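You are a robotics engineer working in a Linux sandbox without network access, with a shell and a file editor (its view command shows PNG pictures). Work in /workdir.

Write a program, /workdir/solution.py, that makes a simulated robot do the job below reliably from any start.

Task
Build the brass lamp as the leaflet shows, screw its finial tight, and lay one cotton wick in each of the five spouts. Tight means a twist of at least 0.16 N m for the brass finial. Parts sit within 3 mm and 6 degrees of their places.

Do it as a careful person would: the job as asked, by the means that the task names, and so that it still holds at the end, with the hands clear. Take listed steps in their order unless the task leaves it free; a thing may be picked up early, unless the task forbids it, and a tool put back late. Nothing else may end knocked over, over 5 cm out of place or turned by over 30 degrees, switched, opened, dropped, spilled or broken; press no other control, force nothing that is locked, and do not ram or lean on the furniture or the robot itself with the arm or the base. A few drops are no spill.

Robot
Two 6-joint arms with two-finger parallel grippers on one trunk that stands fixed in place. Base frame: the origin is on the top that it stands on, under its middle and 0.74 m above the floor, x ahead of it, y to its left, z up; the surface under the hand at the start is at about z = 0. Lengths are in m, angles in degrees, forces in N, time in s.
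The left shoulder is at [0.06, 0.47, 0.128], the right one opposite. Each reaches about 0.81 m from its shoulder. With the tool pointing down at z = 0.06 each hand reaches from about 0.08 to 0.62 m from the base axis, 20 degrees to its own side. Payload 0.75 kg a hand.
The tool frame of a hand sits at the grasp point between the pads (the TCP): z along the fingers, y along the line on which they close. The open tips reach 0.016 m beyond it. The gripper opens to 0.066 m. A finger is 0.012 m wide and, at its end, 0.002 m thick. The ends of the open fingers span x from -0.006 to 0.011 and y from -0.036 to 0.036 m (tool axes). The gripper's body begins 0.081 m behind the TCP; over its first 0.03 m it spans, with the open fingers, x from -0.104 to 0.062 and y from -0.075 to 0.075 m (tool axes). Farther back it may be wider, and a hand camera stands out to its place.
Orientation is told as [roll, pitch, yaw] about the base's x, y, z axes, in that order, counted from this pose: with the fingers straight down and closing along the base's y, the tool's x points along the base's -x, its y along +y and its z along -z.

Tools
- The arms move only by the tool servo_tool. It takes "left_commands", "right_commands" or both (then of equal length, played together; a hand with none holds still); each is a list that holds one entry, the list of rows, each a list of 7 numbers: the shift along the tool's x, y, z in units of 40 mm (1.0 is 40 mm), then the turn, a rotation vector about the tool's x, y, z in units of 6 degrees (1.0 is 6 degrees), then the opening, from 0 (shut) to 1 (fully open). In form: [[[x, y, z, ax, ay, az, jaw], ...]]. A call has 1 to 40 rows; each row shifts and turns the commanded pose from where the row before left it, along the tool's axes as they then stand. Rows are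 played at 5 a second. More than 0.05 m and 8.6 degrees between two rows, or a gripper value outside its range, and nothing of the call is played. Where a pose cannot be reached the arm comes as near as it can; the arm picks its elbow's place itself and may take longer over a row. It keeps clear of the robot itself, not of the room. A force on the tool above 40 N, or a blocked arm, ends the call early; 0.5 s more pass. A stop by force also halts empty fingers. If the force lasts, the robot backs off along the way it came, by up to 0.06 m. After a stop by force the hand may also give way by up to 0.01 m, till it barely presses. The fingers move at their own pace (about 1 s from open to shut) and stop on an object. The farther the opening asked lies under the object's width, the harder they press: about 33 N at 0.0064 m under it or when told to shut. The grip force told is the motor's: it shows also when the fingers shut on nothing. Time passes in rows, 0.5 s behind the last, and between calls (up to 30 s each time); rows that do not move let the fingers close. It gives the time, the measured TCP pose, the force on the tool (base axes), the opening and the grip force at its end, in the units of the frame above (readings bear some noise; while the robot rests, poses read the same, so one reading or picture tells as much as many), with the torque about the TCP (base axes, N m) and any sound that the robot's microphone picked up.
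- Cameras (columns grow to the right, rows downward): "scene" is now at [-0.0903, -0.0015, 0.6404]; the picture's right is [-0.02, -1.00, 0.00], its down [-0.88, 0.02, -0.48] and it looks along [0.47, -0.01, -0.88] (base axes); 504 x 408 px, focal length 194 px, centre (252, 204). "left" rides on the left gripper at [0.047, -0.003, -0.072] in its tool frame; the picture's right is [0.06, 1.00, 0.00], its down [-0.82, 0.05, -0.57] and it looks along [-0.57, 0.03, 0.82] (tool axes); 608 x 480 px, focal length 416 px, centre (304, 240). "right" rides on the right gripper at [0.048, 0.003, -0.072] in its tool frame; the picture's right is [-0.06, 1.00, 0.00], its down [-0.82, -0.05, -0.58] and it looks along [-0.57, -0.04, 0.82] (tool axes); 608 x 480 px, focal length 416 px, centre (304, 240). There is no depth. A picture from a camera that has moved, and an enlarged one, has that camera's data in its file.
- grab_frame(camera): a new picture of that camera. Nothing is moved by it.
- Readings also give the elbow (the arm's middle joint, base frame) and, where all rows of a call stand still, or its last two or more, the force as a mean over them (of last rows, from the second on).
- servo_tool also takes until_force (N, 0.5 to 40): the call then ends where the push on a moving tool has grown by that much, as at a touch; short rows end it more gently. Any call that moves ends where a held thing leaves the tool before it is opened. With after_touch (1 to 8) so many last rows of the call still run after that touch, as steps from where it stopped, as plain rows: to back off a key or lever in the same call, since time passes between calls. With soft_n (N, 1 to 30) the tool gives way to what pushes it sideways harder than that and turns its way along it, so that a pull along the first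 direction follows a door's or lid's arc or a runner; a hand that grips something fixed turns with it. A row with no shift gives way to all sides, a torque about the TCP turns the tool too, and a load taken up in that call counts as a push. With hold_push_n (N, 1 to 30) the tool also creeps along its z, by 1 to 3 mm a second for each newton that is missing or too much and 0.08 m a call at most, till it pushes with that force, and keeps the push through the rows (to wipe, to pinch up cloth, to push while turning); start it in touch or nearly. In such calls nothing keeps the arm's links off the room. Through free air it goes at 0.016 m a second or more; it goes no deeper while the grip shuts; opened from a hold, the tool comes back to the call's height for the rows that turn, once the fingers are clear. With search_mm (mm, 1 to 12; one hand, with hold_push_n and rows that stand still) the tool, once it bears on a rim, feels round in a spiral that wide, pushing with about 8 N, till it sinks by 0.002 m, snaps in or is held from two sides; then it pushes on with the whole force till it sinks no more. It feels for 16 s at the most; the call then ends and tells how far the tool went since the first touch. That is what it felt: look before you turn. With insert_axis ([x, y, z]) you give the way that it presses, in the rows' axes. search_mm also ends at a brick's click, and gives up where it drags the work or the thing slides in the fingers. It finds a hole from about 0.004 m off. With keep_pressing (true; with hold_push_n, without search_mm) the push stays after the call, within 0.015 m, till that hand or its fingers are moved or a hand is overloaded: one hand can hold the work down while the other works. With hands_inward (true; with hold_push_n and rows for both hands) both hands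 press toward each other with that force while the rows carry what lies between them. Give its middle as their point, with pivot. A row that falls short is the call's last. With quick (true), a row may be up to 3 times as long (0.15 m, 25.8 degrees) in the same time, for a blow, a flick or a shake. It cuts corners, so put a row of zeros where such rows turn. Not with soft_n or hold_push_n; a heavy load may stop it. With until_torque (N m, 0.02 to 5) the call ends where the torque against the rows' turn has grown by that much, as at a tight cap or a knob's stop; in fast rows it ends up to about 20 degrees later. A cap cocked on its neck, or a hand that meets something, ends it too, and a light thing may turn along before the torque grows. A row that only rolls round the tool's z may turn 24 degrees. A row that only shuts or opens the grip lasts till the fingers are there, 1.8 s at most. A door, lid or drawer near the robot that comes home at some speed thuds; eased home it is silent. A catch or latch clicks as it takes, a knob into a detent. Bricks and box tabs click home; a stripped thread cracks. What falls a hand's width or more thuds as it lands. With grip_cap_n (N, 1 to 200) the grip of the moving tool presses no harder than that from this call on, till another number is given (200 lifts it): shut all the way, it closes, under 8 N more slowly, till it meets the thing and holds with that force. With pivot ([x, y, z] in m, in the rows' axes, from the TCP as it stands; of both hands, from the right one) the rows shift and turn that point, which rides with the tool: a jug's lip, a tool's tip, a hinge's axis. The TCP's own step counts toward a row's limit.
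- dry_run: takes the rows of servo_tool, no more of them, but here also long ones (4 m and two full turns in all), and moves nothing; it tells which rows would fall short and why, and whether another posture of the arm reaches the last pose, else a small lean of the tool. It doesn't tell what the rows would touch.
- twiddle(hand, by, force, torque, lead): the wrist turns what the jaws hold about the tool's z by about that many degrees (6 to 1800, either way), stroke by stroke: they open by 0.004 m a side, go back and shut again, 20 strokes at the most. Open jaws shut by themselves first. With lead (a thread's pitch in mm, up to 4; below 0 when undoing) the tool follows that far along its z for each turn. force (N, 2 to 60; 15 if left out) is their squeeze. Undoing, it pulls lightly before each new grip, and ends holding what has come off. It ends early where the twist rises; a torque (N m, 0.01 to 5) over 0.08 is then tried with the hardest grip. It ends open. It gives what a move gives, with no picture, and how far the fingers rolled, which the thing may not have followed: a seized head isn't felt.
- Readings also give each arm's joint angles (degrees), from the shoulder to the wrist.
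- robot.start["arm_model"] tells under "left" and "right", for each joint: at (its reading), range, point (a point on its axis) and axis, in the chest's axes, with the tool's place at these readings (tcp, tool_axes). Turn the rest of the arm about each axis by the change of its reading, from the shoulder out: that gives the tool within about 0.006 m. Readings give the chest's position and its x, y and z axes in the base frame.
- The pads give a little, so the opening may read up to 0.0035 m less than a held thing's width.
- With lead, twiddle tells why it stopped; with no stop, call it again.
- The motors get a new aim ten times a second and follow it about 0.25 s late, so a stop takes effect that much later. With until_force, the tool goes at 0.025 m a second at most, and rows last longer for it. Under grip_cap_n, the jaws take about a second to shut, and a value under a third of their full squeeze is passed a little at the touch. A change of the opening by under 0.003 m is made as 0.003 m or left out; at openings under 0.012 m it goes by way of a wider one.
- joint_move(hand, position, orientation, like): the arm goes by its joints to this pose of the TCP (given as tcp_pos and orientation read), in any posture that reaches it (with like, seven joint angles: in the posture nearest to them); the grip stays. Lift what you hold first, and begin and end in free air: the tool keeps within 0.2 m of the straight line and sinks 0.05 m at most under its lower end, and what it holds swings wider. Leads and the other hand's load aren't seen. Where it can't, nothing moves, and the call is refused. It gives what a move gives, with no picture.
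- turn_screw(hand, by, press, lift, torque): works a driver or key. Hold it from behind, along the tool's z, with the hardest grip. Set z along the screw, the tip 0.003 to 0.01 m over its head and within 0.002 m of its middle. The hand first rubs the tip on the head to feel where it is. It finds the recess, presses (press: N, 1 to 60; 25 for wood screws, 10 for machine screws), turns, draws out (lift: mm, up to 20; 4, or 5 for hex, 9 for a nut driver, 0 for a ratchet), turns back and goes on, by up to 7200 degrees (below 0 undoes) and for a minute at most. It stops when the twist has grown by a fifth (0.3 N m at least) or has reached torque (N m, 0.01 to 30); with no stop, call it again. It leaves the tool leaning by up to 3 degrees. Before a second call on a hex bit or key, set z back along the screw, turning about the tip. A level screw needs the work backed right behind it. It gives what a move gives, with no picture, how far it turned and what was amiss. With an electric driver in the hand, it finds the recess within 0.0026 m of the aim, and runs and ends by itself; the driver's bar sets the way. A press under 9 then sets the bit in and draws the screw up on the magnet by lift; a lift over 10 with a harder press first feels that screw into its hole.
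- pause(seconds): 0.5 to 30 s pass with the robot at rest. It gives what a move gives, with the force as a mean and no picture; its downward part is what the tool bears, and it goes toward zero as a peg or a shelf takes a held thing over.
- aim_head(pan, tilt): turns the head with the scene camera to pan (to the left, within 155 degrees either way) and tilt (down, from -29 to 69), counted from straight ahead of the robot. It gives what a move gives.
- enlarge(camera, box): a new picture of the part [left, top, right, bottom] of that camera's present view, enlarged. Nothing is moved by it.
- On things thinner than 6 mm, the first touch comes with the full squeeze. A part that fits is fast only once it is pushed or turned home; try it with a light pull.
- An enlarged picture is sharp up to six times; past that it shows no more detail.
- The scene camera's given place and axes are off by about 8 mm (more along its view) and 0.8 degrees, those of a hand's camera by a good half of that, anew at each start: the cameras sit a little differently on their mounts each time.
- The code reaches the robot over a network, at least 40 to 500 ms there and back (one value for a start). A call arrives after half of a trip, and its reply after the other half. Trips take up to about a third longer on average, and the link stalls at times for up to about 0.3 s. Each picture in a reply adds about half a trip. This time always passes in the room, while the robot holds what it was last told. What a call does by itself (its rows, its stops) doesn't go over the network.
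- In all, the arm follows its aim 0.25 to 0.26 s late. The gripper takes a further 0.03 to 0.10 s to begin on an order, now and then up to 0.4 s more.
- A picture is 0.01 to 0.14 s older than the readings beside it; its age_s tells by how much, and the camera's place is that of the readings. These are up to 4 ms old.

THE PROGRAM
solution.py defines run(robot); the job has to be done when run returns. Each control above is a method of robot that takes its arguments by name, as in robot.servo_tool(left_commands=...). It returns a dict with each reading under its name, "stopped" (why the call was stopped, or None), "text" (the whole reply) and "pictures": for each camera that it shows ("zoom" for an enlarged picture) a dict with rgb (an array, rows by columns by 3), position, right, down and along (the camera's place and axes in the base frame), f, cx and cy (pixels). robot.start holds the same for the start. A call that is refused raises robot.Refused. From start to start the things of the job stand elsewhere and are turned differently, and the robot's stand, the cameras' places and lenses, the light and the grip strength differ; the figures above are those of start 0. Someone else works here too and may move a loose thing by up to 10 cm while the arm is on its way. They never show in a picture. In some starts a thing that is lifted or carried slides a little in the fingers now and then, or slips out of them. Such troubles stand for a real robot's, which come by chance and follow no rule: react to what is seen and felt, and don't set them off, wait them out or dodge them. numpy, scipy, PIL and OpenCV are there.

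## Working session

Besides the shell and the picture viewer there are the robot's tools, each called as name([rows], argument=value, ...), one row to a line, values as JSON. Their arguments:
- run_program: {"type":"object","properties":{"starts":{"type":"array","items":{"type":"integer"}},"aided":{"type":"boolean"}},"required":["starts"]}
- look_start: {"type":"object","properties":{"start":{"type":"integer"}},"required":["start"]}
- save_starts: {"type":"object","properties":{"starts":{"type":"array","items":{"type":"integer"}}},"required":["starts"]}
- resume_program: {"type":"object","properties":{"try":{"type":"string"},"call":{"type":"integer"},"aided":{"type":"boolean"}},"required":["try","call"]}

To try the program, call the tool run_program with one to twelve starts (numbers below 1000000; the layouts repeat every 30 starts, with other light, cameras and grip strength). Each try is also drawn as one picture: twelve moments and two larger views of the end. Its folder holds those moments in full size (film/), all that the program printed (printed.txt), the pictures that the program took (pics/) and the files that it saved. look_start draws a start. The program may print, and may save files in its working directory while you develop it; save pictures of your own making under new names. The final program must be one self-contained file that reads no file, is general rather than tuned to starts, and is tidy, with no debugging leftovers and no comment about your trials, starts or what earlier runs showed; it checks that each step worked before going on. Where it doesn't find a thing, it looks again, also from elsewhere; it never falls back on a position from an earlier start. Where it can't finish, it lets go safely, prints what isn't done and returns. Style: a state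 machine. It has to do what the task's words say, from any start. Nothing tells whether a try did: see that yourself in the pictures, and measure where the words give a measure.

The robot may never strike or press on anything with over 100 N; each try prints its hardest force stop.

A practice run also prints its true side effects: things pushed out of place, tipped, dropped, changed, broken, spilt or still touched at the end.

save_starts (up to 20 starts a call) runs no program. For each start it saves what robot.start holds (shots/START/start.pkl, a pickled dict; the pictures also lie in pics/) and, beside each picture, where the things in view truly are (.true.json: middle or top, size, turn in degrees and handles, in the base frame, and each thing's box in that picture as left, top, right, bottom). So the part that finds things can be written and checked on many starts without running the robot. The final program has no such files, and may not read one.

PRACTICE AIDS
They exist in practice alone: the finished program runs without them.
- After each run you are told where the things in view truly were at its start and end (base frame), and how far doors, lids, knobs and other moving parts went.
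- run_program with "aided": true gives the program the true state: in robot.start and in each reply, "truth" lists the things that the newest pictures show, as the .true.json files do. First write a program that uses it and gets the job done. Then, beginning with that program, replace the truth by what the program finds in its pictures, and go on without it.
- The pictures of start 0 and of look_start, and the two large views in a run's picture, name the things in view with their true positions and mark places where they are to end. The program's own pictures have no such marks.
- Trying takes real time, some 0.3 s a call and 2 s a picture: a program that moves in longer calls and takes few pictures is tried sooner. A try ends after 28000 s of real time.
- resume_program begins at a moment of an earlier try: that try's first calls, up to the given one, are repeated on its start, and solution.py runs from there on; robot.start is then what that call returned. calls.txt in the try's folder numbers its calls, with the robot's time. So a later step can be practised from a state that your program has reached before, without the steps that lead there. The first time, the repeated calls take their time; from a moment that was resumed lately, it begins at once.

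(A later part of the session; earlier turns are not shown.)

```bash
cd /workdir; wc -l src/*.py dev/*.py; cat src/a_base.py src/c_arm.py
```

```text
   151 src/a_base.py
   225 src/b_picture.py
   310 src/c_arm.py
   238 src/d_shapes.py
   176 src/e_world.py
   163 src/f_find.py
   302 src/g_plan.py
   129 src/h_rig.py
   581 src/i_job.py
    16 dev/build.py
     7 dev/e1.py
    22 dev/ex1.py
    44 dev/ex2.py
    25 dev/ex3.py
    20 dev/ex4.py
    17 dev/ex5.py
    22 dev/ex6.py
    19 dev/ex7.py
    23 dev/ex8.py
    53 dev/ex_base.py
    45 dev/fing.py
    45 dev/fitk.py
    10 dev/fr.py
    24 dev/fr2.py
    11 dev/fr3.py
    75 dev/hooks.py
    38 dev/kin.py
    10 dev/load.py
   114 dev/mock.py
    15 dev/mont.py
    15 dev/plot.py
    73 dev/pnp.py
    27 dev/prof.py
    43 dev/rec.py
    15 dev/rect.py
    12 dev/t1.py
     8 dev/t10.py
    14 dev/t11.py
    18 dev/t12.py
    12 dev/t13.py
    28 dev/t14.py
    24 dev/t15.py
    13 dev/t16.py
    12 dev/t17.py
    18 dev/t18.py
    26 dev/t19.py
    23 dev/t2.py
    16 dev/t20.py
     7 dev/t21.py
    29 dev/t22.py
    20 dev/t23.py
    31 dev/t24.py
    15 dev/t25.py
    37 dev/t26.py
    12 dev/t27.py
    13 dev/t3.py
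     9 dev/t4.py
    19 dev/t5.py
    26 dev/t6.py
    21 dev/t7.py
    26 dev/t8.py
    26 dev/t9.py
    14 dev/tr.py
    16 dev/wk.py
  3648 total
"""Builds the brass lamp: stem pieces, oil dish, sleeve, finial and five wicks.

The work board defines the frame in which everything is planned. Each arm calibrates
itself against the board's edges and its own fingers, parts are located by fitting their
outlines to pictures, and a state machine (class Job) runs and checks the leaflet's steps.
Lengths are in metres and angles in radians unless a name says otherwise.
"""
import math
from dataclasses import dataclass

import cv2
import numpy as np
from scipy import ndimage
from scipy.optimize import least_squares
from scipy.sparse.csgraph import dijkstra

MM = 0.001
DEG = math.pi / 180
X, Y, UP = np.eye(3)


class Setback(Exception):
    """A step did not work out; the state machine looks again and retries."""


class Stopped(Setback):
    """The robot has ended a move early."""


# ---------------------------------------------------------------------------- geometry

def norm(v):
    return np.linalg.norm(v, axis=-1)


def unit(v):
    v = np.asarray(v, float)
    return v / np.maximum(norm(v), 1e-12)[..., None]


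def flat(v):
    return np.asarray(v, float) * [1, 1, 0]


def wrap(angle):
    return (angle + math.pi) % (2 * math.pi) - math.pi


def heading(angle):
    return np.stack([np.cos(angle), np.sin(angle), np.zeros_like(angle, float)], -1)


def angle_between(a, b):
    return np.arccos(np.clip(np.sum(unit(a) * unit(b), -1), -1, 1))


def rotation(vector):
    """Rotation matrices for rotation vectors."""
    vector = np.asarray(vector, float)
    angle = norm(vector)[..., None, None]
    k = np.cross(np.eye(3), unit(vector)[..., None, :])
    return np.eye(3) + np.sin(angle) * k + (1 - np.cos(angle)) * k @ k


def turn(axis, angle):
    return rotation(np.multiply.outer(angle, axis))


def rotation_vector(R):
    """Inverse of rotation(), for angles short of a half turn."""
    skew = np.stack([R[..., 2, 1] - R[..., 1, 2], R[..., 0, 2] - R[..., 2, 0],
                     R[..., 1, 0] - R[..., 0, 1]], -1) / 2
    cosine = (np.trace(R, axis1=-2, axis2=-1) - 1) / 2
    return unit(skew) * np.arctan2(norm(skew), cosine)[..., None]


def swing(a, b):
    """The shortest rotation that takes direction a to direction b."""
    axis = np.cross(a, b)
    if norm(axis) < 1e-9:
        axis = np.cross(a, X if abs(a[0]) < 0.9 else Y)
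    return rotation(unit(axis) * angle_between(a, b))


@dataclass
class Pose:
    """A position and an orientation, or stacks of them."""
    p: np.ndarray
    R: np.ndarray

    def __matmul__(self, other):
        return Pose(self.p + (self.R @ other.p[..., None])[..., 0], self.R @ other.R)

    def __getitem__(self, index):
        return Pose(self.p[index], self.R[index])

    @property
    def axis(self):
        return self.R[..., 2]

    def inverse(self):
        back = np.swapaxes(self.R, -1, -2)
        return Pose(-(back @ self.p[..., None])[..., 0], back)

    def apply(self, points):
        return points @ np.swapaxes(self.R, -1, -2) + self.p[..., None, :]

    def at(self, point):
        return self.p + self.R @ np.asarray(point, float)

    def shifted(self, shift):
        return Pose(self.p + shift, self.R)

    def nudged(self, twist):
        """Shifted by twist[:3] and turned about its own origin by twist[3:]."""
        return Pose(self.p + twist[..., :3], rotation(twist[..., 3:]) @ self.R)

    def minus(self, other):
        """The twist that nudges other onto this pose."""
        spin = rotation_vector(self.R @ np.swapaxes(other.R, -1, -2))
        return np.concatenate([self.p - other.p, spin], -1)

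    def flattened(self):
        """As a plain list of poses, whatever the shape of the stack."""
        shape = np.broadcast_shapes(self.p.shape[:-1], self.R.shape[:-2])
        return Pose(np.broadcast_to(self.p, shape + (3,)).reshape(-1, 3),
                    np.broadcast_to(self.R, shape + (3, 3)).reshape(-1, 3, 3))

    @staticmethod
    def stack(poses):
        return Pose(np.array([pose.p for pose in poses]), np.array([pose.R for pose in poses]))

    @staticmethod
    def upright(point, yaw=0.0):
        return Pose(point + np.zeros(np.shape(yaw) + (3,)), turn(UP, yaw))

    @staticmethod
    def along(point, axis):
        return Pose(np.asarray(point, float),
                    turn(UP, math.atan2(axis[1], axis[0])) @ turn(Y, angle_between(axis, UP)))


ORIGIN = Pose(np.zeros(3), np.eye(3))
FINGERS_DOWN = np.diag([-1.0, 1.0, -1.0])


def tool_axes(yaw, tilt=0.0):
    """Fingers down, then swung by tilt to point toward the heading yaw."""
    return turn(UP, yaw) @ turn(Y, -np.asarray(tilt)) @ FINGERS_DOWN


# ---------------------------------------------------------------------------- the arms

FULL_OPENING = 0.066
FINGERTIP = np.array([3.1, 0, 16]) * MM
# Corners of a finger as the hand camera sees it, in tool axes with y from the pad outward.
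FINGER = np.array([[15.9, 17.6, -20], [8.4, 0.9, 17.3], [7.5, 0.1, 15.9], [-1.3, 0.1, 16],
                   [-13.7, 3.5, -20]]) * MM


class Linkage:
    """An arm's nominal kinematics. Joints: waist, shoulder, elbow, forearm, wrist, hand."""

    def __init__(self, model, chest):
        joints = [0, 1, 3, 4, 5, 6]
        at = np.radians(model["at"])[joints]
        points = np.array(model["point"])[joints] + chest
        axes = np.array(model["axis"])[joints]
        self.shoulder, elbow, wrist = points[1], points[2], points[4]
        self.lengths = norm(np.diff([self.shoulder, elbow, wrist, model["tcp"] + chest], axis=0))
        self.signs = np.sign([axes[0] @ UP, 1, 1, axes[3] @ (wrist - elbow), 1,
                              axes[5] @ model["tool_axes"][2]])
        upper = elbow - self.shoulder
        self.crank = math.atan2(upper @ heading(at[0] * self.signs[0]), upper[2]) - at[1]
        self.limits = np.sort(np.radians(model["range"])[joints] * self.signs[:, None], 1)
        self.limits[2] = self.crank + 4 * DEG, min(159 * DEG, self.limits[2, 1])
        self.limits[4, 0] = 7 * DEG

    def chain(self, q):
        """The elbow, the wrist, the tool's pose and the forearm's and wrist's axes."""
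        waist = turn(UP, q[..., 0])
        elbow = self.shoulder + self.lengths[0] * (waist @ turn(Y, q[..., 1] + self.crank))[..., 2]
        forearm = waist @ turn(Y, q[..., 1] + q[..., 2]) @ turn(UP, q[..., 3])
        wrist = elbow + self.lengths[1] * forearm[..., 2]
        R = forearm @ turn(Y, q[..., 4]) @ turn(UP, q[..., 5])
        return elbow, wrist, Pose(wrist + self.lengths[2] * R[..., 2], R), forearm

    def forward(self, q):
        return self.chain(q)[2]

    def inverse(self, pose):
        """Joint angles with the elbow up; not a number where the pose is out of reach."""
        a, b, c = self.lengths
        reach = pose.p - c * pose.axis - self.shoulder
        waist = np.arctan2(reach[..., 1], reach[..., 0])
        span = np.where(norm(reach) < a + b + 1 * MM, np.minimum(norm(reach), a + b - 1e-9), np.nan)
        lean = np.arctan2(norm(reach[..., :2]), reach[..., 2])
        with np.errstate(invalid="ignore"):
            upper = lean - np.arccos((a * a + span * span - b * b) / (2 * a * span))
            fore = lean + np.arccos((b * b + span * span - a * a) / (2 * b * span))
        R = turn(Y, -fore) @ turn(UP, -waist) @ pose.R
        shoulder = upper - self.crank
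        return np.stack([waist, shoulder, fore - shoulder, np.arctan2(R[..., 1, 2], R[..., 0, 2]),
                         np.arccos(np.clip(R[..., 2, 2], -1, 1)),
                         np.arctan2(R[..., 2, 1], -R[..., 2, 0])], -1)

    def allows(self, q, margin=1 * DEG):
        """Within the joints' ranges, and clear of folding up and of a straight elbow or wrist."""
        return np.all((q > self.limits[:, 0] + margin) & (q < self.limits[:, 1] - margin), -1)

    def weight_torques(self, q, load):
        """The torque of the links' weight and a load (kg) about each joint."""
        elbow, wrist, tool, forearm = self.chain(q)
        lumps = ((elbow, 0.8), (wrist, 0.95), (tool.p, 0.33 + load))
        side = heading(q[..., 0] + math.pi / 2)
        joints = ((self.shoulder, side), (elbow, side), (wrist, forearm[..., 2]),
                  (wrist, forearm[..., 1]))
        torques = np.zeros(np.shape(q))
        for joint, (point, axis) in enumerate(joints, 1):
            for place, mass in lumps:
                if joint == 1 or place is not elbow:
                    torques[..., joint] += np.sum(np.cross(place - point, -9.8 * mass * UP) * axis, -1)
        return torques


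class Calibration:
    """Joint offsets and the true places of an arm's base and camera, from sightings."""
    DOUBT = np.concatenate([np.array([1.0, 0.5, 0.5, 2.5, 2.0, 1.2]) * DEG,
                            [0.012, 0.012, 0.0015], np.array([0.35, 0.35, 1.0]) * DEG,
                            [0.005, 0.004, 0.005], np.array([0.5, 0.5, 0.7]) * DEG])

    def __init__(self, linkage, mount):
        self.linkage, self.told_mount = linkage, mount
        self.sightings, self.finger_sightings = [], []
        self.set(np.zeros(18))

    def set(self, values):
        self.values, self.offsets = values, values[:6]
        pivot = Pose(self.linkage.shoulder, np.eye(3))
        self.base = pivot.nudged(values[6:12]) @ pivot.inverse()
        self.mount = self.told_mount.nudged(values[12:])

    def tool(self, q):
        return self.base @ self.linkage.forward(q + self.offsets)

    def joints(self, pose):
        return self.linkage.inverse(self.base.inverse() @ pose) - self.offsets

    def camera(self, q):
        return self.tool(q) @ self.mount

    @staticmethod
    def sighting(picture, fit):
        """The camera pose that a fit found, and weights for departures from it."""
        values, vectors = np.linalg.eigh(fit.information + np.eye(6))
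        root = np.sqrt(np.maximum(values, 1))
        pose = corrected_camera(picture, fit)
        return pose.p, pose.R, root[:, None] * vectors.T, vectors.T @ fit.pull / root

    def add_board(self, q, picture, fit):
        self.sightings.append((q, *self.sighting(picture, fit)))

    def add_fingers(self, picture, fit):
        self.finger_sightings.append(self.sighting(picture, fit))

    def solve(self):
        """Refits the values; returns each board sighting's misfit in standard deviations."""
        boards = [np.array(column) for column in zip(*self.sightings)]
        fingers = [np.array(column) for column in zip(*self.finger_sightings)]

        def misfit(camera, p, R, weights, pull):
            return (weights @ camera.minus(Pose(p, R))[..., None])[..., 0] + pull

        def residuals(scaled):
            self.set(scaled * self.DOUBT)
            parts = [scaled]
            if fingers:
                parts.append(misfit(self.mount, *fingers).ravel() / math.sqrt(len(fingers[0])))
            if boards:
                parts.append(misfit(self.camera(boards[0]), *boards[1:]).ravel())
            return np.concatenate(parts)

        result = least_squares(residuals, self.values / self.DOUBT, loss="soft_l1", f_scale=2,
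                               max_nfev=25, ftol=1e-4)
        self.set(result.x * self.DOUBT)
        return norm(misfit(self.camera(boards[0]), *boards[1:])) if boards else np.zeros(0)


def finger_outline(picture, tool, width):
    eye = tool.inverse().at(picture.pose.p)
    for side in (-1, 1):
        corners = (FINGER + [0, width / 2, 0]) * [1, side, 1]
        for a, b, outward in ((0, 1, X + side * Y), (2, 3, UP - side * Y), (3, 4, -X - side * Y)):
            along = corners[b] - corners[a]
            points = corners[a] + np.outer(np.linspace(0.12, 0.88, 6 if a == 2 else 14), along)
            yield tool.apply(points), sight_normals(eye, points, along, outward) @ tool.R.T, finger_edge


class Arm:
    """One arm, driven joint by joint so that sag and friction can be allowed for.

    A joint rests anywhere in a band about its command. The band's two ends are predicted
    from the weight on the joint and corrected by where the joint is found to stop.
    """
    SAG = np.array([0, 0.24, 0.2, 0, 0, 0]) * DEG
    DRAG = np.array([0, 0.22, 0.2, 0, 0, 0]) * DEG
    STICK = np.array([0.15, 0.2, 0.15, 0.05, 0.3, 0.1]) * DEG

    def __init__(self, robot, name):
        self.robot, self.name = robot, name
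        start = robot.start
        self.linkage = Linkage(start["arm_model"][name], np.array(start["chest position"]))
        self.side = np.sign(self.linkage.shoulder[1])
        self.held, self.learnt = None, np.zeros((2, 6))
        self.calibrated = self.parking = False
        self.bias = np.zeros(3)  # where this arm finds the rod, less where the head sees it
        self.shunned = []  # postures that have given trouble
        self.read(start)
        self.jaw = self.width
        self.lose_track()
        self.calibration = Calibration(
            self.linkage, self.told.inverse() @ Picture(start["pictures"][name]).told)

    def read(self, reply):
        roll, pitch, yaw = np.radians(reply[self.name + "_orientation"])
        self.told = Pose(np.array(reply[self.name + "_tcp_pos"], float),
                         turn(UP, yaw) @ turn(Y, pitch) @ turn(X, roll) @ FINGERS_DOWN)
        self.q = self.linkage.inverse(self.told)
        self.width = reply[self.name + "_width"]
        self.reply = reply

    @property
    def pose(self):
        return self.calibration.tool(self.q)

    @property
    def load_pose(self):
        return self.pose @ self.held.pose

    def joints(self, pose):
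        return self.calibration.joints(pose)

    def band(self, q):
        """Joint angle minus command for a joint that last moved up, and down."""
        torque = self.linkage.weight_torques(q, self.held.shape.mass if self.held else 0.0)
        friction = self.STICK + self.DRAG * np.abs(torque)
        return (self.SAG * torque - friction + self.learnt[0],
                self.SAG * torque + friction + self.learnt[1])

    def lose_track(self):
        """Guesses the command after a call that has changed it in its own way."""
        self.command, self.tracked = self.q - np.mean(self.band(self.q), 0), False

    def jump(self, q):
        """Goes there by joint_move, after which the command is known exactly."""
        self.command = q - np.mean(self.band(q), 0)
        goal = self.linkage.forward(self.command)
        R = goal.R @ FINGERS_DOWN
        angles = math.atan2(R[2, 1], R[2, 2]), -math.asin(R[2, 0]), math.atan2(R[1, 0], R[0, 0])
        self.read(self.robot.joint_move(
            hand=self.name, position=goal.p.tolist(), orientation=np.degrees(angles).tolist(),
            like=np.degrees(np.insert(q * self.linkage.signs, 2, 0)).tolist()))
        self.tracked = True

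    def commands_for(self, path):
        """Joint commands that lead the joints from where they are along this path."""
        low, high = self.band(path)
        lag, before, commands = self.q - self.command, self.q, []
        for q, up, down in zip(path, low, high):
            moving = ramp(np.abs(q - before), 0.01 * DEG, 0.04 * DEG)
            lag = lag + moving * (np.where(q > before, up, down) - lag)
            commands.append(q - lag)
            before = q
        return np.array(commands)

    def rows_for(self, commands, quick):
        """servo_tool rows for these commands."""
        commands = np.vstack([self.command, commands])
        while True:
            poses = self.linkage.forward(commands)
            steps = poses[:-1].inverse() @ poses[1:]
            spins = rotation_vector(steps.R)
            long = np.nonzero((norm(steps.p) > 0.049) | (norm(spins) > (25 if quick else 8.5) * DEG))[0]
            if len(long) == 0:
                break
            commands = np.insert(commands, long + 1, (commands[long] + commands[long + 1]) / 2, 0)
        jaw = np.full((len(spins), 1), np.clip(self.jaw / FULL_OPENING, 0, 1))
        return np.hstack([steps.p / 0.04, spins / (6 * DEG), jaw])

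    def learn(self, before, path):
        """Notes where in the band the joints that were last told to move have come to rest."""
        steps = np.diff(np.vstack([before, path]), axis=0)
        clear = np.abs(steps) > 0.04 * DEG
        last = len(steps) - 1 - np.argmax(clear[::-1], 0)
        way = np.sign(steps[last, np.arange(6)]) * clear.any(0)
        moved = np.abs(self.q - before) > 0.1 * DEG
        for end, edge in enumerate(self.band(self.q)):
            miss = np.clip(self.q - self.command - edge, -1.5 * DEG, 1.5 * DEG)
            self.learnt[end] += 0.5 * miss * ((way == 1 - 2 * end) & (moved | (miss * way < 0)))

    def timed(self, waypoints, speed=0.04):
        """One set of joint angles per row along the waypoints, easing in and out."""
        corners = np.vstack([self.q, waypoints])
        shares = np.linspace(0, 1, 9)[1:, None, None]
        dense = corners[:-1] + shares * np.diff(corners, axis=0)
        dense = np.vstack([self.q, dense.swapaxes(0, 1).reshape(-1, 6)])
        poses = self.linkage.forward(dense)
        steps = poses[1:].minus(poses[:-1])
        rows = np.maximum(norm(steps[:, :3]) / speed, norm(steps[:, 3:]) / (7 * DEG))
        rows = np.maximum(rows, np.abs(np.diff(dense, axis=0)).max(1) / (10 * DEG))
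        done = np.concatenate([[0], np.cumsum(rows + 1e-9)])
        count = math.ceil(done[-1] + (1.2 if speed * done[-1] > 0.012 else 0))
        pace = np.minimum(np.minimum(np.arange(count) + 0.7, count - np.arange(count) - 0.55), 1.4)
        marks = np.cumsum(pace) / pace.sum() * done[-1]
        return np.column_stack([np.interp(marks, done, column) for column in dense.T])

    def send(self, rows, **options):
        reply = self.robot.servo_tool(**{self.name + "_commands": [np.asarray(rows).tolist()]}, **options)
        self.read(reply)
        if reply["stopped"]:
            self.lose_track()
            raise Stopped(f"the {self.name} arm was stopped: {reply['stopped']}")

    def follow(self, path, still=0, learning=True, **options):
        """Plays one set of joint angles per row, then some rows that stand still."""
        if not self.linkage.allows(path, 0).all() or np.abs(np.diff(path, axis=0)).max(initial=0) > 1:
            raise Setback(f"the {self.name} arm can't follow that path")
        before, commands = self.q, self.commands_for(path)
        rows = self.rows_for(np.vstack([commands] + [commands[-1]] * still), options.get("quick"))
        for first in range(0, len(rows), 40):
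            self.send(rows[first:first + 40], **options)
        self.command = commands[-1]
        keep(kind="move", arm=self.name, before=before, path=path, q=self.q, command=self.command, learnt=self.learnt.copy(), held=self.held and self.held.shape.name, still=still, learning=learning, force=self.reply[self.name + "_contact_force"])  # dev
        if learning:
            self.learn(before, path)

    def line(self, start, goal):
        """Joint angles along a straight line of the tool."""
        twist = goal.minus(start)
        count = 1 + int(max(norm(twist[:3]) / 0.008, norm(twist[3:]) / (4 * DEG)))
        twists = np.outer(np.arange(1, count + 1) / count, twist)
        path = self.joints(start.nudged(twists))
        if not self.linkage.allows(path).all():
            raise Setback(f"the {self.name} arm can't go straight there")
        return path

    def glide(self, goal, speed=0.012, still=0, learning=True):
        """Moves the tool straight to the goal; speed is the distance per row."""
        self.follow(self.timed(self.line(self.pose, goal), speed), still, learning)

    def settle(self, goal, tolerance, point=FINGERTIP):
        """Glides there and corrects until the given point of the tool is that close."""
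        for _ in range(3):
            self.glide(goal, speed=0.008, still=2)
            if norm(self.pose.at(point) - goal.at(point)) < tolerance:
                break

    def set_jaw(self, width, rows=1, **options):
        self.jaw = width
        self.send([[0.0] * 6 + [float(np.clip(width / FULL_OPENING, 0, 1))]] * rows, **options)
```

```bash
cd /workdir; sed -n 1,330p src/i_job.py
```

```text
# ---------------------------------------------------------------------------- the job

class Estimate:
    """The uncertainty of a level offset or lean that is seen from one side at a time."""

    def __init__(self, doubt, noise):
        self.covariance, self.noise = np.diag([doubt, doubt, 0]) ** 2, noise

    def correction(self, aside, surprise):
        """What to add, when the value along aside was seen to be greater than thought by surprise."""
        gain = self.covariance @ aside / (aside @ self.covariance @ aside + self.noise ** 2)
        self.covariance = self.covariance - np.outer(gain, aside) @ self.covariance
        return gain * surprise

    def age(self):
        self.covariance = self.covariance + np.diag([1, 1, 0]) * (2 * self.noise) ** 2

    def worst(self):
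        """The direction in which it is least known, and the doubt that way."""
        values, vectors = np.linalg.eigh(self.covariance)
        return vectors[:, 2] * np.sign(vectors[:, 2] @ heading(1.0)), math.sqrt(values[2])


class Job(Rig):
    """The state machine. Each state does one step, checks it and returns the next state."""
    PATIENCE = 4
    HOVER = 5 * MM
    SEARCH = np.array([0, 1.2, -1.2, 0, 2.2, -2.2, 0.6, -0.6, 3.2, -3.2]) * MM

    def __init__(self, robot):
        super().__init__(robot)
        self.plan = self.placing = self.stroke = self.offset = self.lean = self.missing = None
        self.setbacks, self.detours, self.turned, self.tight = 0, 0, 0.0, False

    def run(self, state):
        while state:
            snap(self, state.__name__)  # dev
            try:
                state = state()
            except (Setback, self.robot.Refused) as setback:
                print("Setback:", setback)
                self.setbacks += 1
                state = self.recover if self.setbacks < self.PATIENCE else None

    def note_progress(self):
        self.setbacks = self.detours = 0
        for arm in self.arms.values():
            arm.shunned.clear()

    # -------- getting to know the room

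    def orient(self):
        """Finds the board and takes the hands out of the head camera's view."""
        self.world = World(self.find_board())
        for arm in self.arms.values():
            inward = unit(flat(arm.linkage.shoulder - arm.pose.p))
            arm.jump(arm.joints(arm.pose.shifted(0.025 * UP + 0.04 * inward)))
            self.park(arm)
        self.world = World(self.find_board())
        return self.survey

    def survey(self):
        """Finds the foot and all loose parts from the head."""
        world = self.world
        for arm in self.arms.values():
            self.park(arm)
        pictures = [self.look("scene", world.board.at([-0.03, y, BOARD_TOP]), 0.17) for y in (0, 0.18, -0.18)]
        self.find_foot(pictures[0])
        world.loose = []
        for shapes in ([DISH], [shape for shape in SEATS if shape is not DISH]):
            world.loose += recognise(pictures, [shape for shape in shapes if not world.placed(shape)], world,
                                     [world.foot] + world.built + world.loose)
        for picture in pictures:
            self.note_wicks(picture)
        wicks = [part.middle for part in world.loose if part.shape is WICK]
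        if world.rails is None and wicks:
            world.rails = flat(world.on_board(np.median(wicks, 0)))
        for part in [world.foot] + world.loose:  # dev
            log("  ", part.shape.name, part.middle / MM, angle_between(part.pose.axis, UP) / DEG, part.score)  # dev
        return self.calibrate_arms

    def find_foot(self, picture):
        world = self.world
        if world.foot:
            screen = np.vstack([moved_balls(part.pose, part.shape.balls()) for part in world.built]
                               or np.zeros((1, 4)))
            prior = spread(np.array([10, 10, 0.3]) * MM, 0.2 * DEG)
            fit = fit_part(FOOT, picture, world.foot.pose, prior, 12 * MM, screen)
            log("foot again", fit.support, fit.count, (fit.pose.p - world.foot.pose.p) / MM)  # dev
            if fit.support > 0.55:
                return world.move_lamp(fit.pose.p)
        found = recognise([picture], [FOOT], world)
        if not found:
            raise Setback("the lamp's foot isn't in sight")
        world.move_lamp(found[0].pose.p)

    def note_wicks(self, picture):
        for wick in find_wicks(picture, self.world):
            if all(norm(wick.middle - part.middle) > 0.008 for part in self.world.loose):
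                self.world.loose.append(wick)

    def calibrate_arms(self):
        for arm in self.arms.values():
            if not arm.calibrated:
                self.calibrate(arm)
                self.park(arm)
        self.room = 0.02
        return self.choose

    def search(self):
        """Looks for the missing part with the hands' cameras, all over the work area."""
        world, shape = self.world, self.missing
        for arm in self.arms.values():
            for x, y in ((0.05, 0.18), (-0.1, 0.2), (-0.16, 0.05), (0.1, 0.03), (0, 0.34)):
                goal = plan_view(world, arm, world.board.at([x, y * arm.side, 0]), (-25, -10), (0.26, 0.32))
                if goal is None:
                    continue
                arm.jaw = FULL_OPENING
                self.travel(arm, goal)
                picture = self.look(arm.name)
                if shape is WICK:
                    self.note_wicks(picture)
                else:
                    world.loose += recognise([picture], [shape], world, [world.foot] + world.built + world.loose)
                if any(part.shape is shape for part in world.loose):
                    return self.choose
            self.park(arm)
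        self.setbacks += self.PATIENCE // 2
        raise Setback(f"the {shape.name} is nowhere to be seen")

    # -------- choosing the next step

    def choose(self):
        """Finds the leaflet's next step and plans it."""
        world = self.world
        shape = next((shape for shape in SEATS if not world.placed(shape)), WICK)
        if shape is WICK and not self.tight:
            return self.reach_finial
        if shape is WICK and not world.empty_seats():
            return self.inspect
        parts = sorted((part for part in world.loose if part.shape is shape), key=lambda part: -part.middle[1])
        if not parts:
            self.missing = shape
            return self.search
        ways = {WICK: self.wick_ways, FINIAL: self.finial_ways}.get(shape, self.piece_ways)
        for self.plan, self.placing in ways(*parts):
            if self.plan:
                log("plan", shape.name, self.placing.__name__, self.plan.arm.name, self.plan.cost, "tilt", angle_between(self.plan.grip.axis, -UP) / DEG, "goal", (self.plan.goal.p - world.rod(SEATS.get(shape, 0))) / MM, np.degrees(self.plan.arm.joints(self.plan.part.pose @ self.plan.grip)).round(), np.degrees(self.plan.arm.joints(self.plan.goal @ self.plan.grip)).round())  # dev
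                return self.pick
        raise Setback(f"neither hand can take the {shape.name}")

    def piece_ways(self, part):
        """Straight to the rod, or else first to a place from which that can be done."""
        arms = self.arms.values()
        yield plan_threading(self.world, arms, part), self.thread
        yield plan_standing(self.world, arms, part), self.set_down
        yield plan_laying(self.world, arms, part), self.set_down

    def finial_ways(self, part):
        arms = self.arms.values()
        strokes = plan_strokes(self.world, arms, [part])
        for self.stroke in strokes[:4]:
            yield plan_screwing(self.world, self.stroke, part), self.start_finial
        for stroke in strokes[:1]:
            yield plan_standing(self.world, arms, part, stroke.arm), self.set_down
            yield plan_laying(self.world, arms, part, stroke.arm), self.set_down

    def wick_ways(self, *wicks):
        """The spout farthest from the right arm gets the wick nearest to the left arm."""
        arms = self.arms.values()
        seat = max(self.world.empty_seats(),
                   key=lambda seat: norm(seat.at(WICK.middle) - self.arms["right"].linkage.shoulder))
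        for wick in wicks:
            yield plan_wick(self.world, arms, wick, seat), self.lay_wick
        taker = min(arms, key=lambda arm: norm(seat.at(WICK.middle) - arm.linkage.shoulder))
        for wick in wicks:
            yield plan_laying(self.world, arms, wick, taker), self.set_down

    # -------- taking and putting

    def pick(self):
        """Has a last look at the part from close by, grips it and lifts it."""
        plan, world = self.plan, self.world
        arm, part, shape = plan.arm, plan.part, plan.part.shape
        arm.jaw = min(plan.width + PICKING_PLAY, FULL_OPENING)
        self.travel(arm, arm.joints(backed_off(part.pose @ plan.grip)))
        part.pose = self.look_closely(arm, part)
        grasp = part.pose @ plan.grip
        arm.glide(backed_off(grasp, 0.012), still=1)
        arm.settle(grasp, 1.2 * MM)
        log("at grasp", (arm.pose.at(FINGERTIP) - grasp.at(FINGERTIP)) / MM)  # dev
        arm.set_jaw(0.0)
        log("closed", arm.width / MM, plan.width / MM, arm.reply[arm.name + "_grip_force"])  # dev
        world.loose.remove(part)
        arm.held = Part(shape, arm.pose.inverse() @ part.pose)
        self.check_grip(arm)
        arm.glide(arm.pose.shifted(0.04 * UP))
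        self.check_grip(arm)
        self.look_at_load(arm)
        return self.placing

    def look_closely(self, arm, part):
        """The pose of a loose part as this hand's camera finds it."""
        shape = part.shape
        picture = self.look(arm.name, part.middle, max(shape.radius, shape.height / 2) + 0.015)
        if shape is WICK:
            for wick in find_wicks(picture, self.world):
                log("close look", (wick.middle - part.middle) / MM, angle_between(wick.pose.axis, part.pose.axis) / DEG)  # dev
                axis = wick.pose.axis * np.sign(wick.pose.axis @ part.pose.axis)
                if norm(wick.middle - part.middle) < 0.01 and angle_between(axis, part.pose.axis) < 15 * DEG:
                    return Pose(wick.middle - axis * WICK.height / 2, swing(part.pose.axis, axis) @ part.pose.R)
        else:
            seen = fit_resting(shape, picture, part.pose, self.world, 5 * MM)
            log("close look", seen.score, seen.pose.minus(part.pose)[:3] / MM, seen.pose.minus(part.pose)[3:] / DEG)  # dev
            if seen.score > 0.62:
                return seen.pose
        raise Setback(f"the {shape.name} is no longer where it was")

    def check_grip(self, arm):
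        if not 0.8 * self.plan.width - 2.5 * MM < arm.width < self.plan.width + 5 * MM:
            raise Setback(f"the {arm.held.shape.name} isn't in the fingers as it should be")

    def look_at_load(self, arm):
        """Finds how the held part sits in the fingers now."""
        shape = arm.held.shape
        picture = self.look(arm.name, arm.load_pose.at(shape.middle), max(shape.radius, shape.height / 2) + 0.015)
        fits = [fit_part(shape, picture, arm.load_pose, spread(search * MM, 2 * search * DEG), 1.5 * search * MM,
                         self.hand_screen(arm)) for search in (2, 6)]
        fit = fits[fits[1].support > fits[0].support + 0.08]
        twist = fit.pose.minus(arm.load_pose)  # dev
        log("in hand", "%.2f %.2f" % (fits[0].support, fits[1].support), fit.count, twist[:3] @ arm.pose.R / MM, twist[3:] @ arm.pose.R / DEG, arm.width / MM)  # dev
        keep(picture=picture, shape=shape.name, pose=arm.load_pose, fit=fit.pose, screen=self.hand_screen(arm), kind="load")  # dev
        if fit.support > 0.35 and shape is not WICK:
            arm.held.pose = arm.pose.inverse() @ fit.pose

    def carry(self, arm, tool):
        self.travel(arm, arm.joints(tool), 0.03)
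        self.check_grip(arm)
        self.look_at_load(arm)

    def let_go(self, arm):
        shape = arm.held.shape
        arm.set_jaw(min(self.plan.width + shape.play, FULL_OPENING), 2)
        arm.held = None
        self.draw_back(arm, shape.withdrawal)

    def draw_back(self, arm, distance):
        """Draws the fingers back by that distance, or as far as the arm can."""
        path = arm.joints(backed_off(arm.pose, distance * np.linspace(0.1, 1, 10)[:, None]))
        path = path[np.cumprod(arm.linkage.allows(path)) > 0]
        if len(path):
            arm.follow(arm.timed(path, 0.015))

    def set_down(self):
        """Puts the held part on the board."""
        plan, world, arm = self.plan, self.world, self.plan.arm
        shape = arm.held.shape
        self.carry(arm, (plan.goal @ plan.grip).shifted(0.04 * UP))
        now = arm.load_pose
        goal = Pose(plan.goal.p, swing(now.axis, plan.goal.axis) @ now.R)
        tool = goal @ arm.held.pose.inverse()
        arm.glide(tool.shifted(0.006 * UP), still=1)
        arm.glide(tool.shifted(-1.5 * MM * UP), 0.003, still=1, learning=False)
        self.let_go(arm)
        world.loose.append(Part(shape, goal))
        self.detours += 1
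        if self.detours > 3:
            raise Setback(f"the {shape.name} is still awkward to take")
        return self.choose

    # -------- the pieces on the rod

    def over_rod(self, arm, height, aside=0.0):
        """The tool's pose that has the held part upright on the rod's line, its foot at that height."""
        now = arm.load_pose
        place = Pose(self.world.rod(height) + arm.bias + aside, swing(now.axis, UP) @ now.R)
        return place @ arm.held.pose.inverse()

    def take_watch(self, arm, tools, wanted):
        """Moves the other hand to where it sees the held part and the rod's tip."""
        watcher, held = self.other(arm), arm.held
        balls = [arm_balls(arm, arm.joints(tool), min(arm.width + held.shape.play, FULL_OPENING), held)
                 for tool in [arm.pose] + tools]
        slopes = (8, 16) if self.world.placed(DISH) else (-7, 0) if held.shape is DISH else (-7, 0, 8)
        goal = plan_watching(self.world, watcher, slopes, arm.load_pose.apply(held.shape.rings(12).reshape(-1, 3)),
                             np.vstack(balls), self.hand_screen(arm), wanted)
        watcher.jaw = FULL_OPENING
        self.travel(watcher, goal)

    def sight_load(self, arm, watcher):
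        """Corrects the rod's place and the held part's lean by one camera's view of both."""
        world, shape = self.world, arm.held.shape
        lowest = max(ROD_TOP - 0.035, SEATS[shape] + (13 if shape is SLEEVE else 1) * MM)
        highest = arm.load_pose.p[2] + min(shape.height, 0.045)
        picture = self.look(watcher.name, world.rod((lowest + highest) / 2),
                            max((highest - lowest) / 2, shape.radius * 0.9) + 0.008)
        pose, rod, screen = arm.load_pose, world.rod(0) + watcher.bias, self.hand_screen(*{arm, watcher})
        fit = fit_part(shape, picture, pose.shifted(watcher.bias - arm.bias), spread(2.5 * MM, 4 * DEG), 5 * MM,
                       screen)
        eye = fit.pose.inverse().at(picture.pose.p)
        covered = shape.radius * max(eye[2] - ROD_TOP + fit.pose.p[2], 0) / norm(eye[:2])
        aside, offset, strength = rod_offset(
            picture, rod, (lowest, min(ROD_TOP - 2 * MM, fit.pose.p[2] - covered - MM)), 5 * MM, screen)
        miss = (fit.pose.p - rod) @ aside - offset
        log("  sight", watcher.name, "sup %.2f n %d" % (fit.support, fit.count), "rod %.2f %.3f" % (offset / MM, strength), "miss %.2f (model %.2f) lean %.1f (%.1f)" % (miss / MM, (pose.p - world.rod(0) - arm.bias) @ aside / MM, fit.pose.axis @ aside / DEG, pose.axis @ aside / DEG), "dz %.1f" % ((fit.pose.p - pose.p)[2] / MM), aside[:2])  # dev
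        keep(picture=picture, shape=shape.name, pose=pose, fit=fit.pose, rod=rod, screen=screen, kind="sight")  # dev
        if fit.support > 0.3 and fit.count > 20 and strength > 0.05:
            arm.bias = arm.bias - self.offset.correction(aside, miss - (pose.p - world.rod(0) - arm.bias) @ aside)
            if watcher is not arm:
                watcher.bias = watcher.bias + offset * aside
                axis = pose.axis + self.lean.correction(aside, (fit.pose.axis - pose.axis) @ aside)
                arm.held.pose = arm.pose.inverse() @ Pose(pose.p, swing(pose.axis, axis) @ pose.R)

    def present(self, arm, later):
        """Holds the part just over the rod, lined up from two sides; later are tool poses to keep free."""
        goal = self.plan.goal @ self.plan.grip
        self.carry(arm, goal.shifted((ROD_TOP + 0.02 - self.plan.goal.p[2]) * UP + arm.bias))
        self.offset, self.lean = Estimate(3 * MM, 0.25 * MM), Estimate(2 * DEG, 0.4 * DEG)
        arm.glide(self.over_rod(arm, ROD_TOP + 0.011), 0.006, still=2)
        if arm.held.shape is not DISH and norm(flat(arm.calibration.camera(arm.q).p - arm.load_pose.p)) > 0.022:
            self.sight_load(arm, arm)
        for _ in range(4):
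            direction, doubt = self.offset.worst()
            if doubt < 0.75 * MM:
                break
            self.take_watch(arm, later, direction * (np.trace(self.offset.covariance) < 1.9 * doubt ** 2))
            self.sight_load(arm, self.other(arm))
        if self.offset.worst()[1] > 2.5 * MM:
            raise Setback(f"the {arm.held.shape.name} and the rod aren't seen well enough")
        log("aligned", arm.bias / MM, self.offset.worst(), "lean", arm.load_pose.axis[:2] / DEG)  # dev
```

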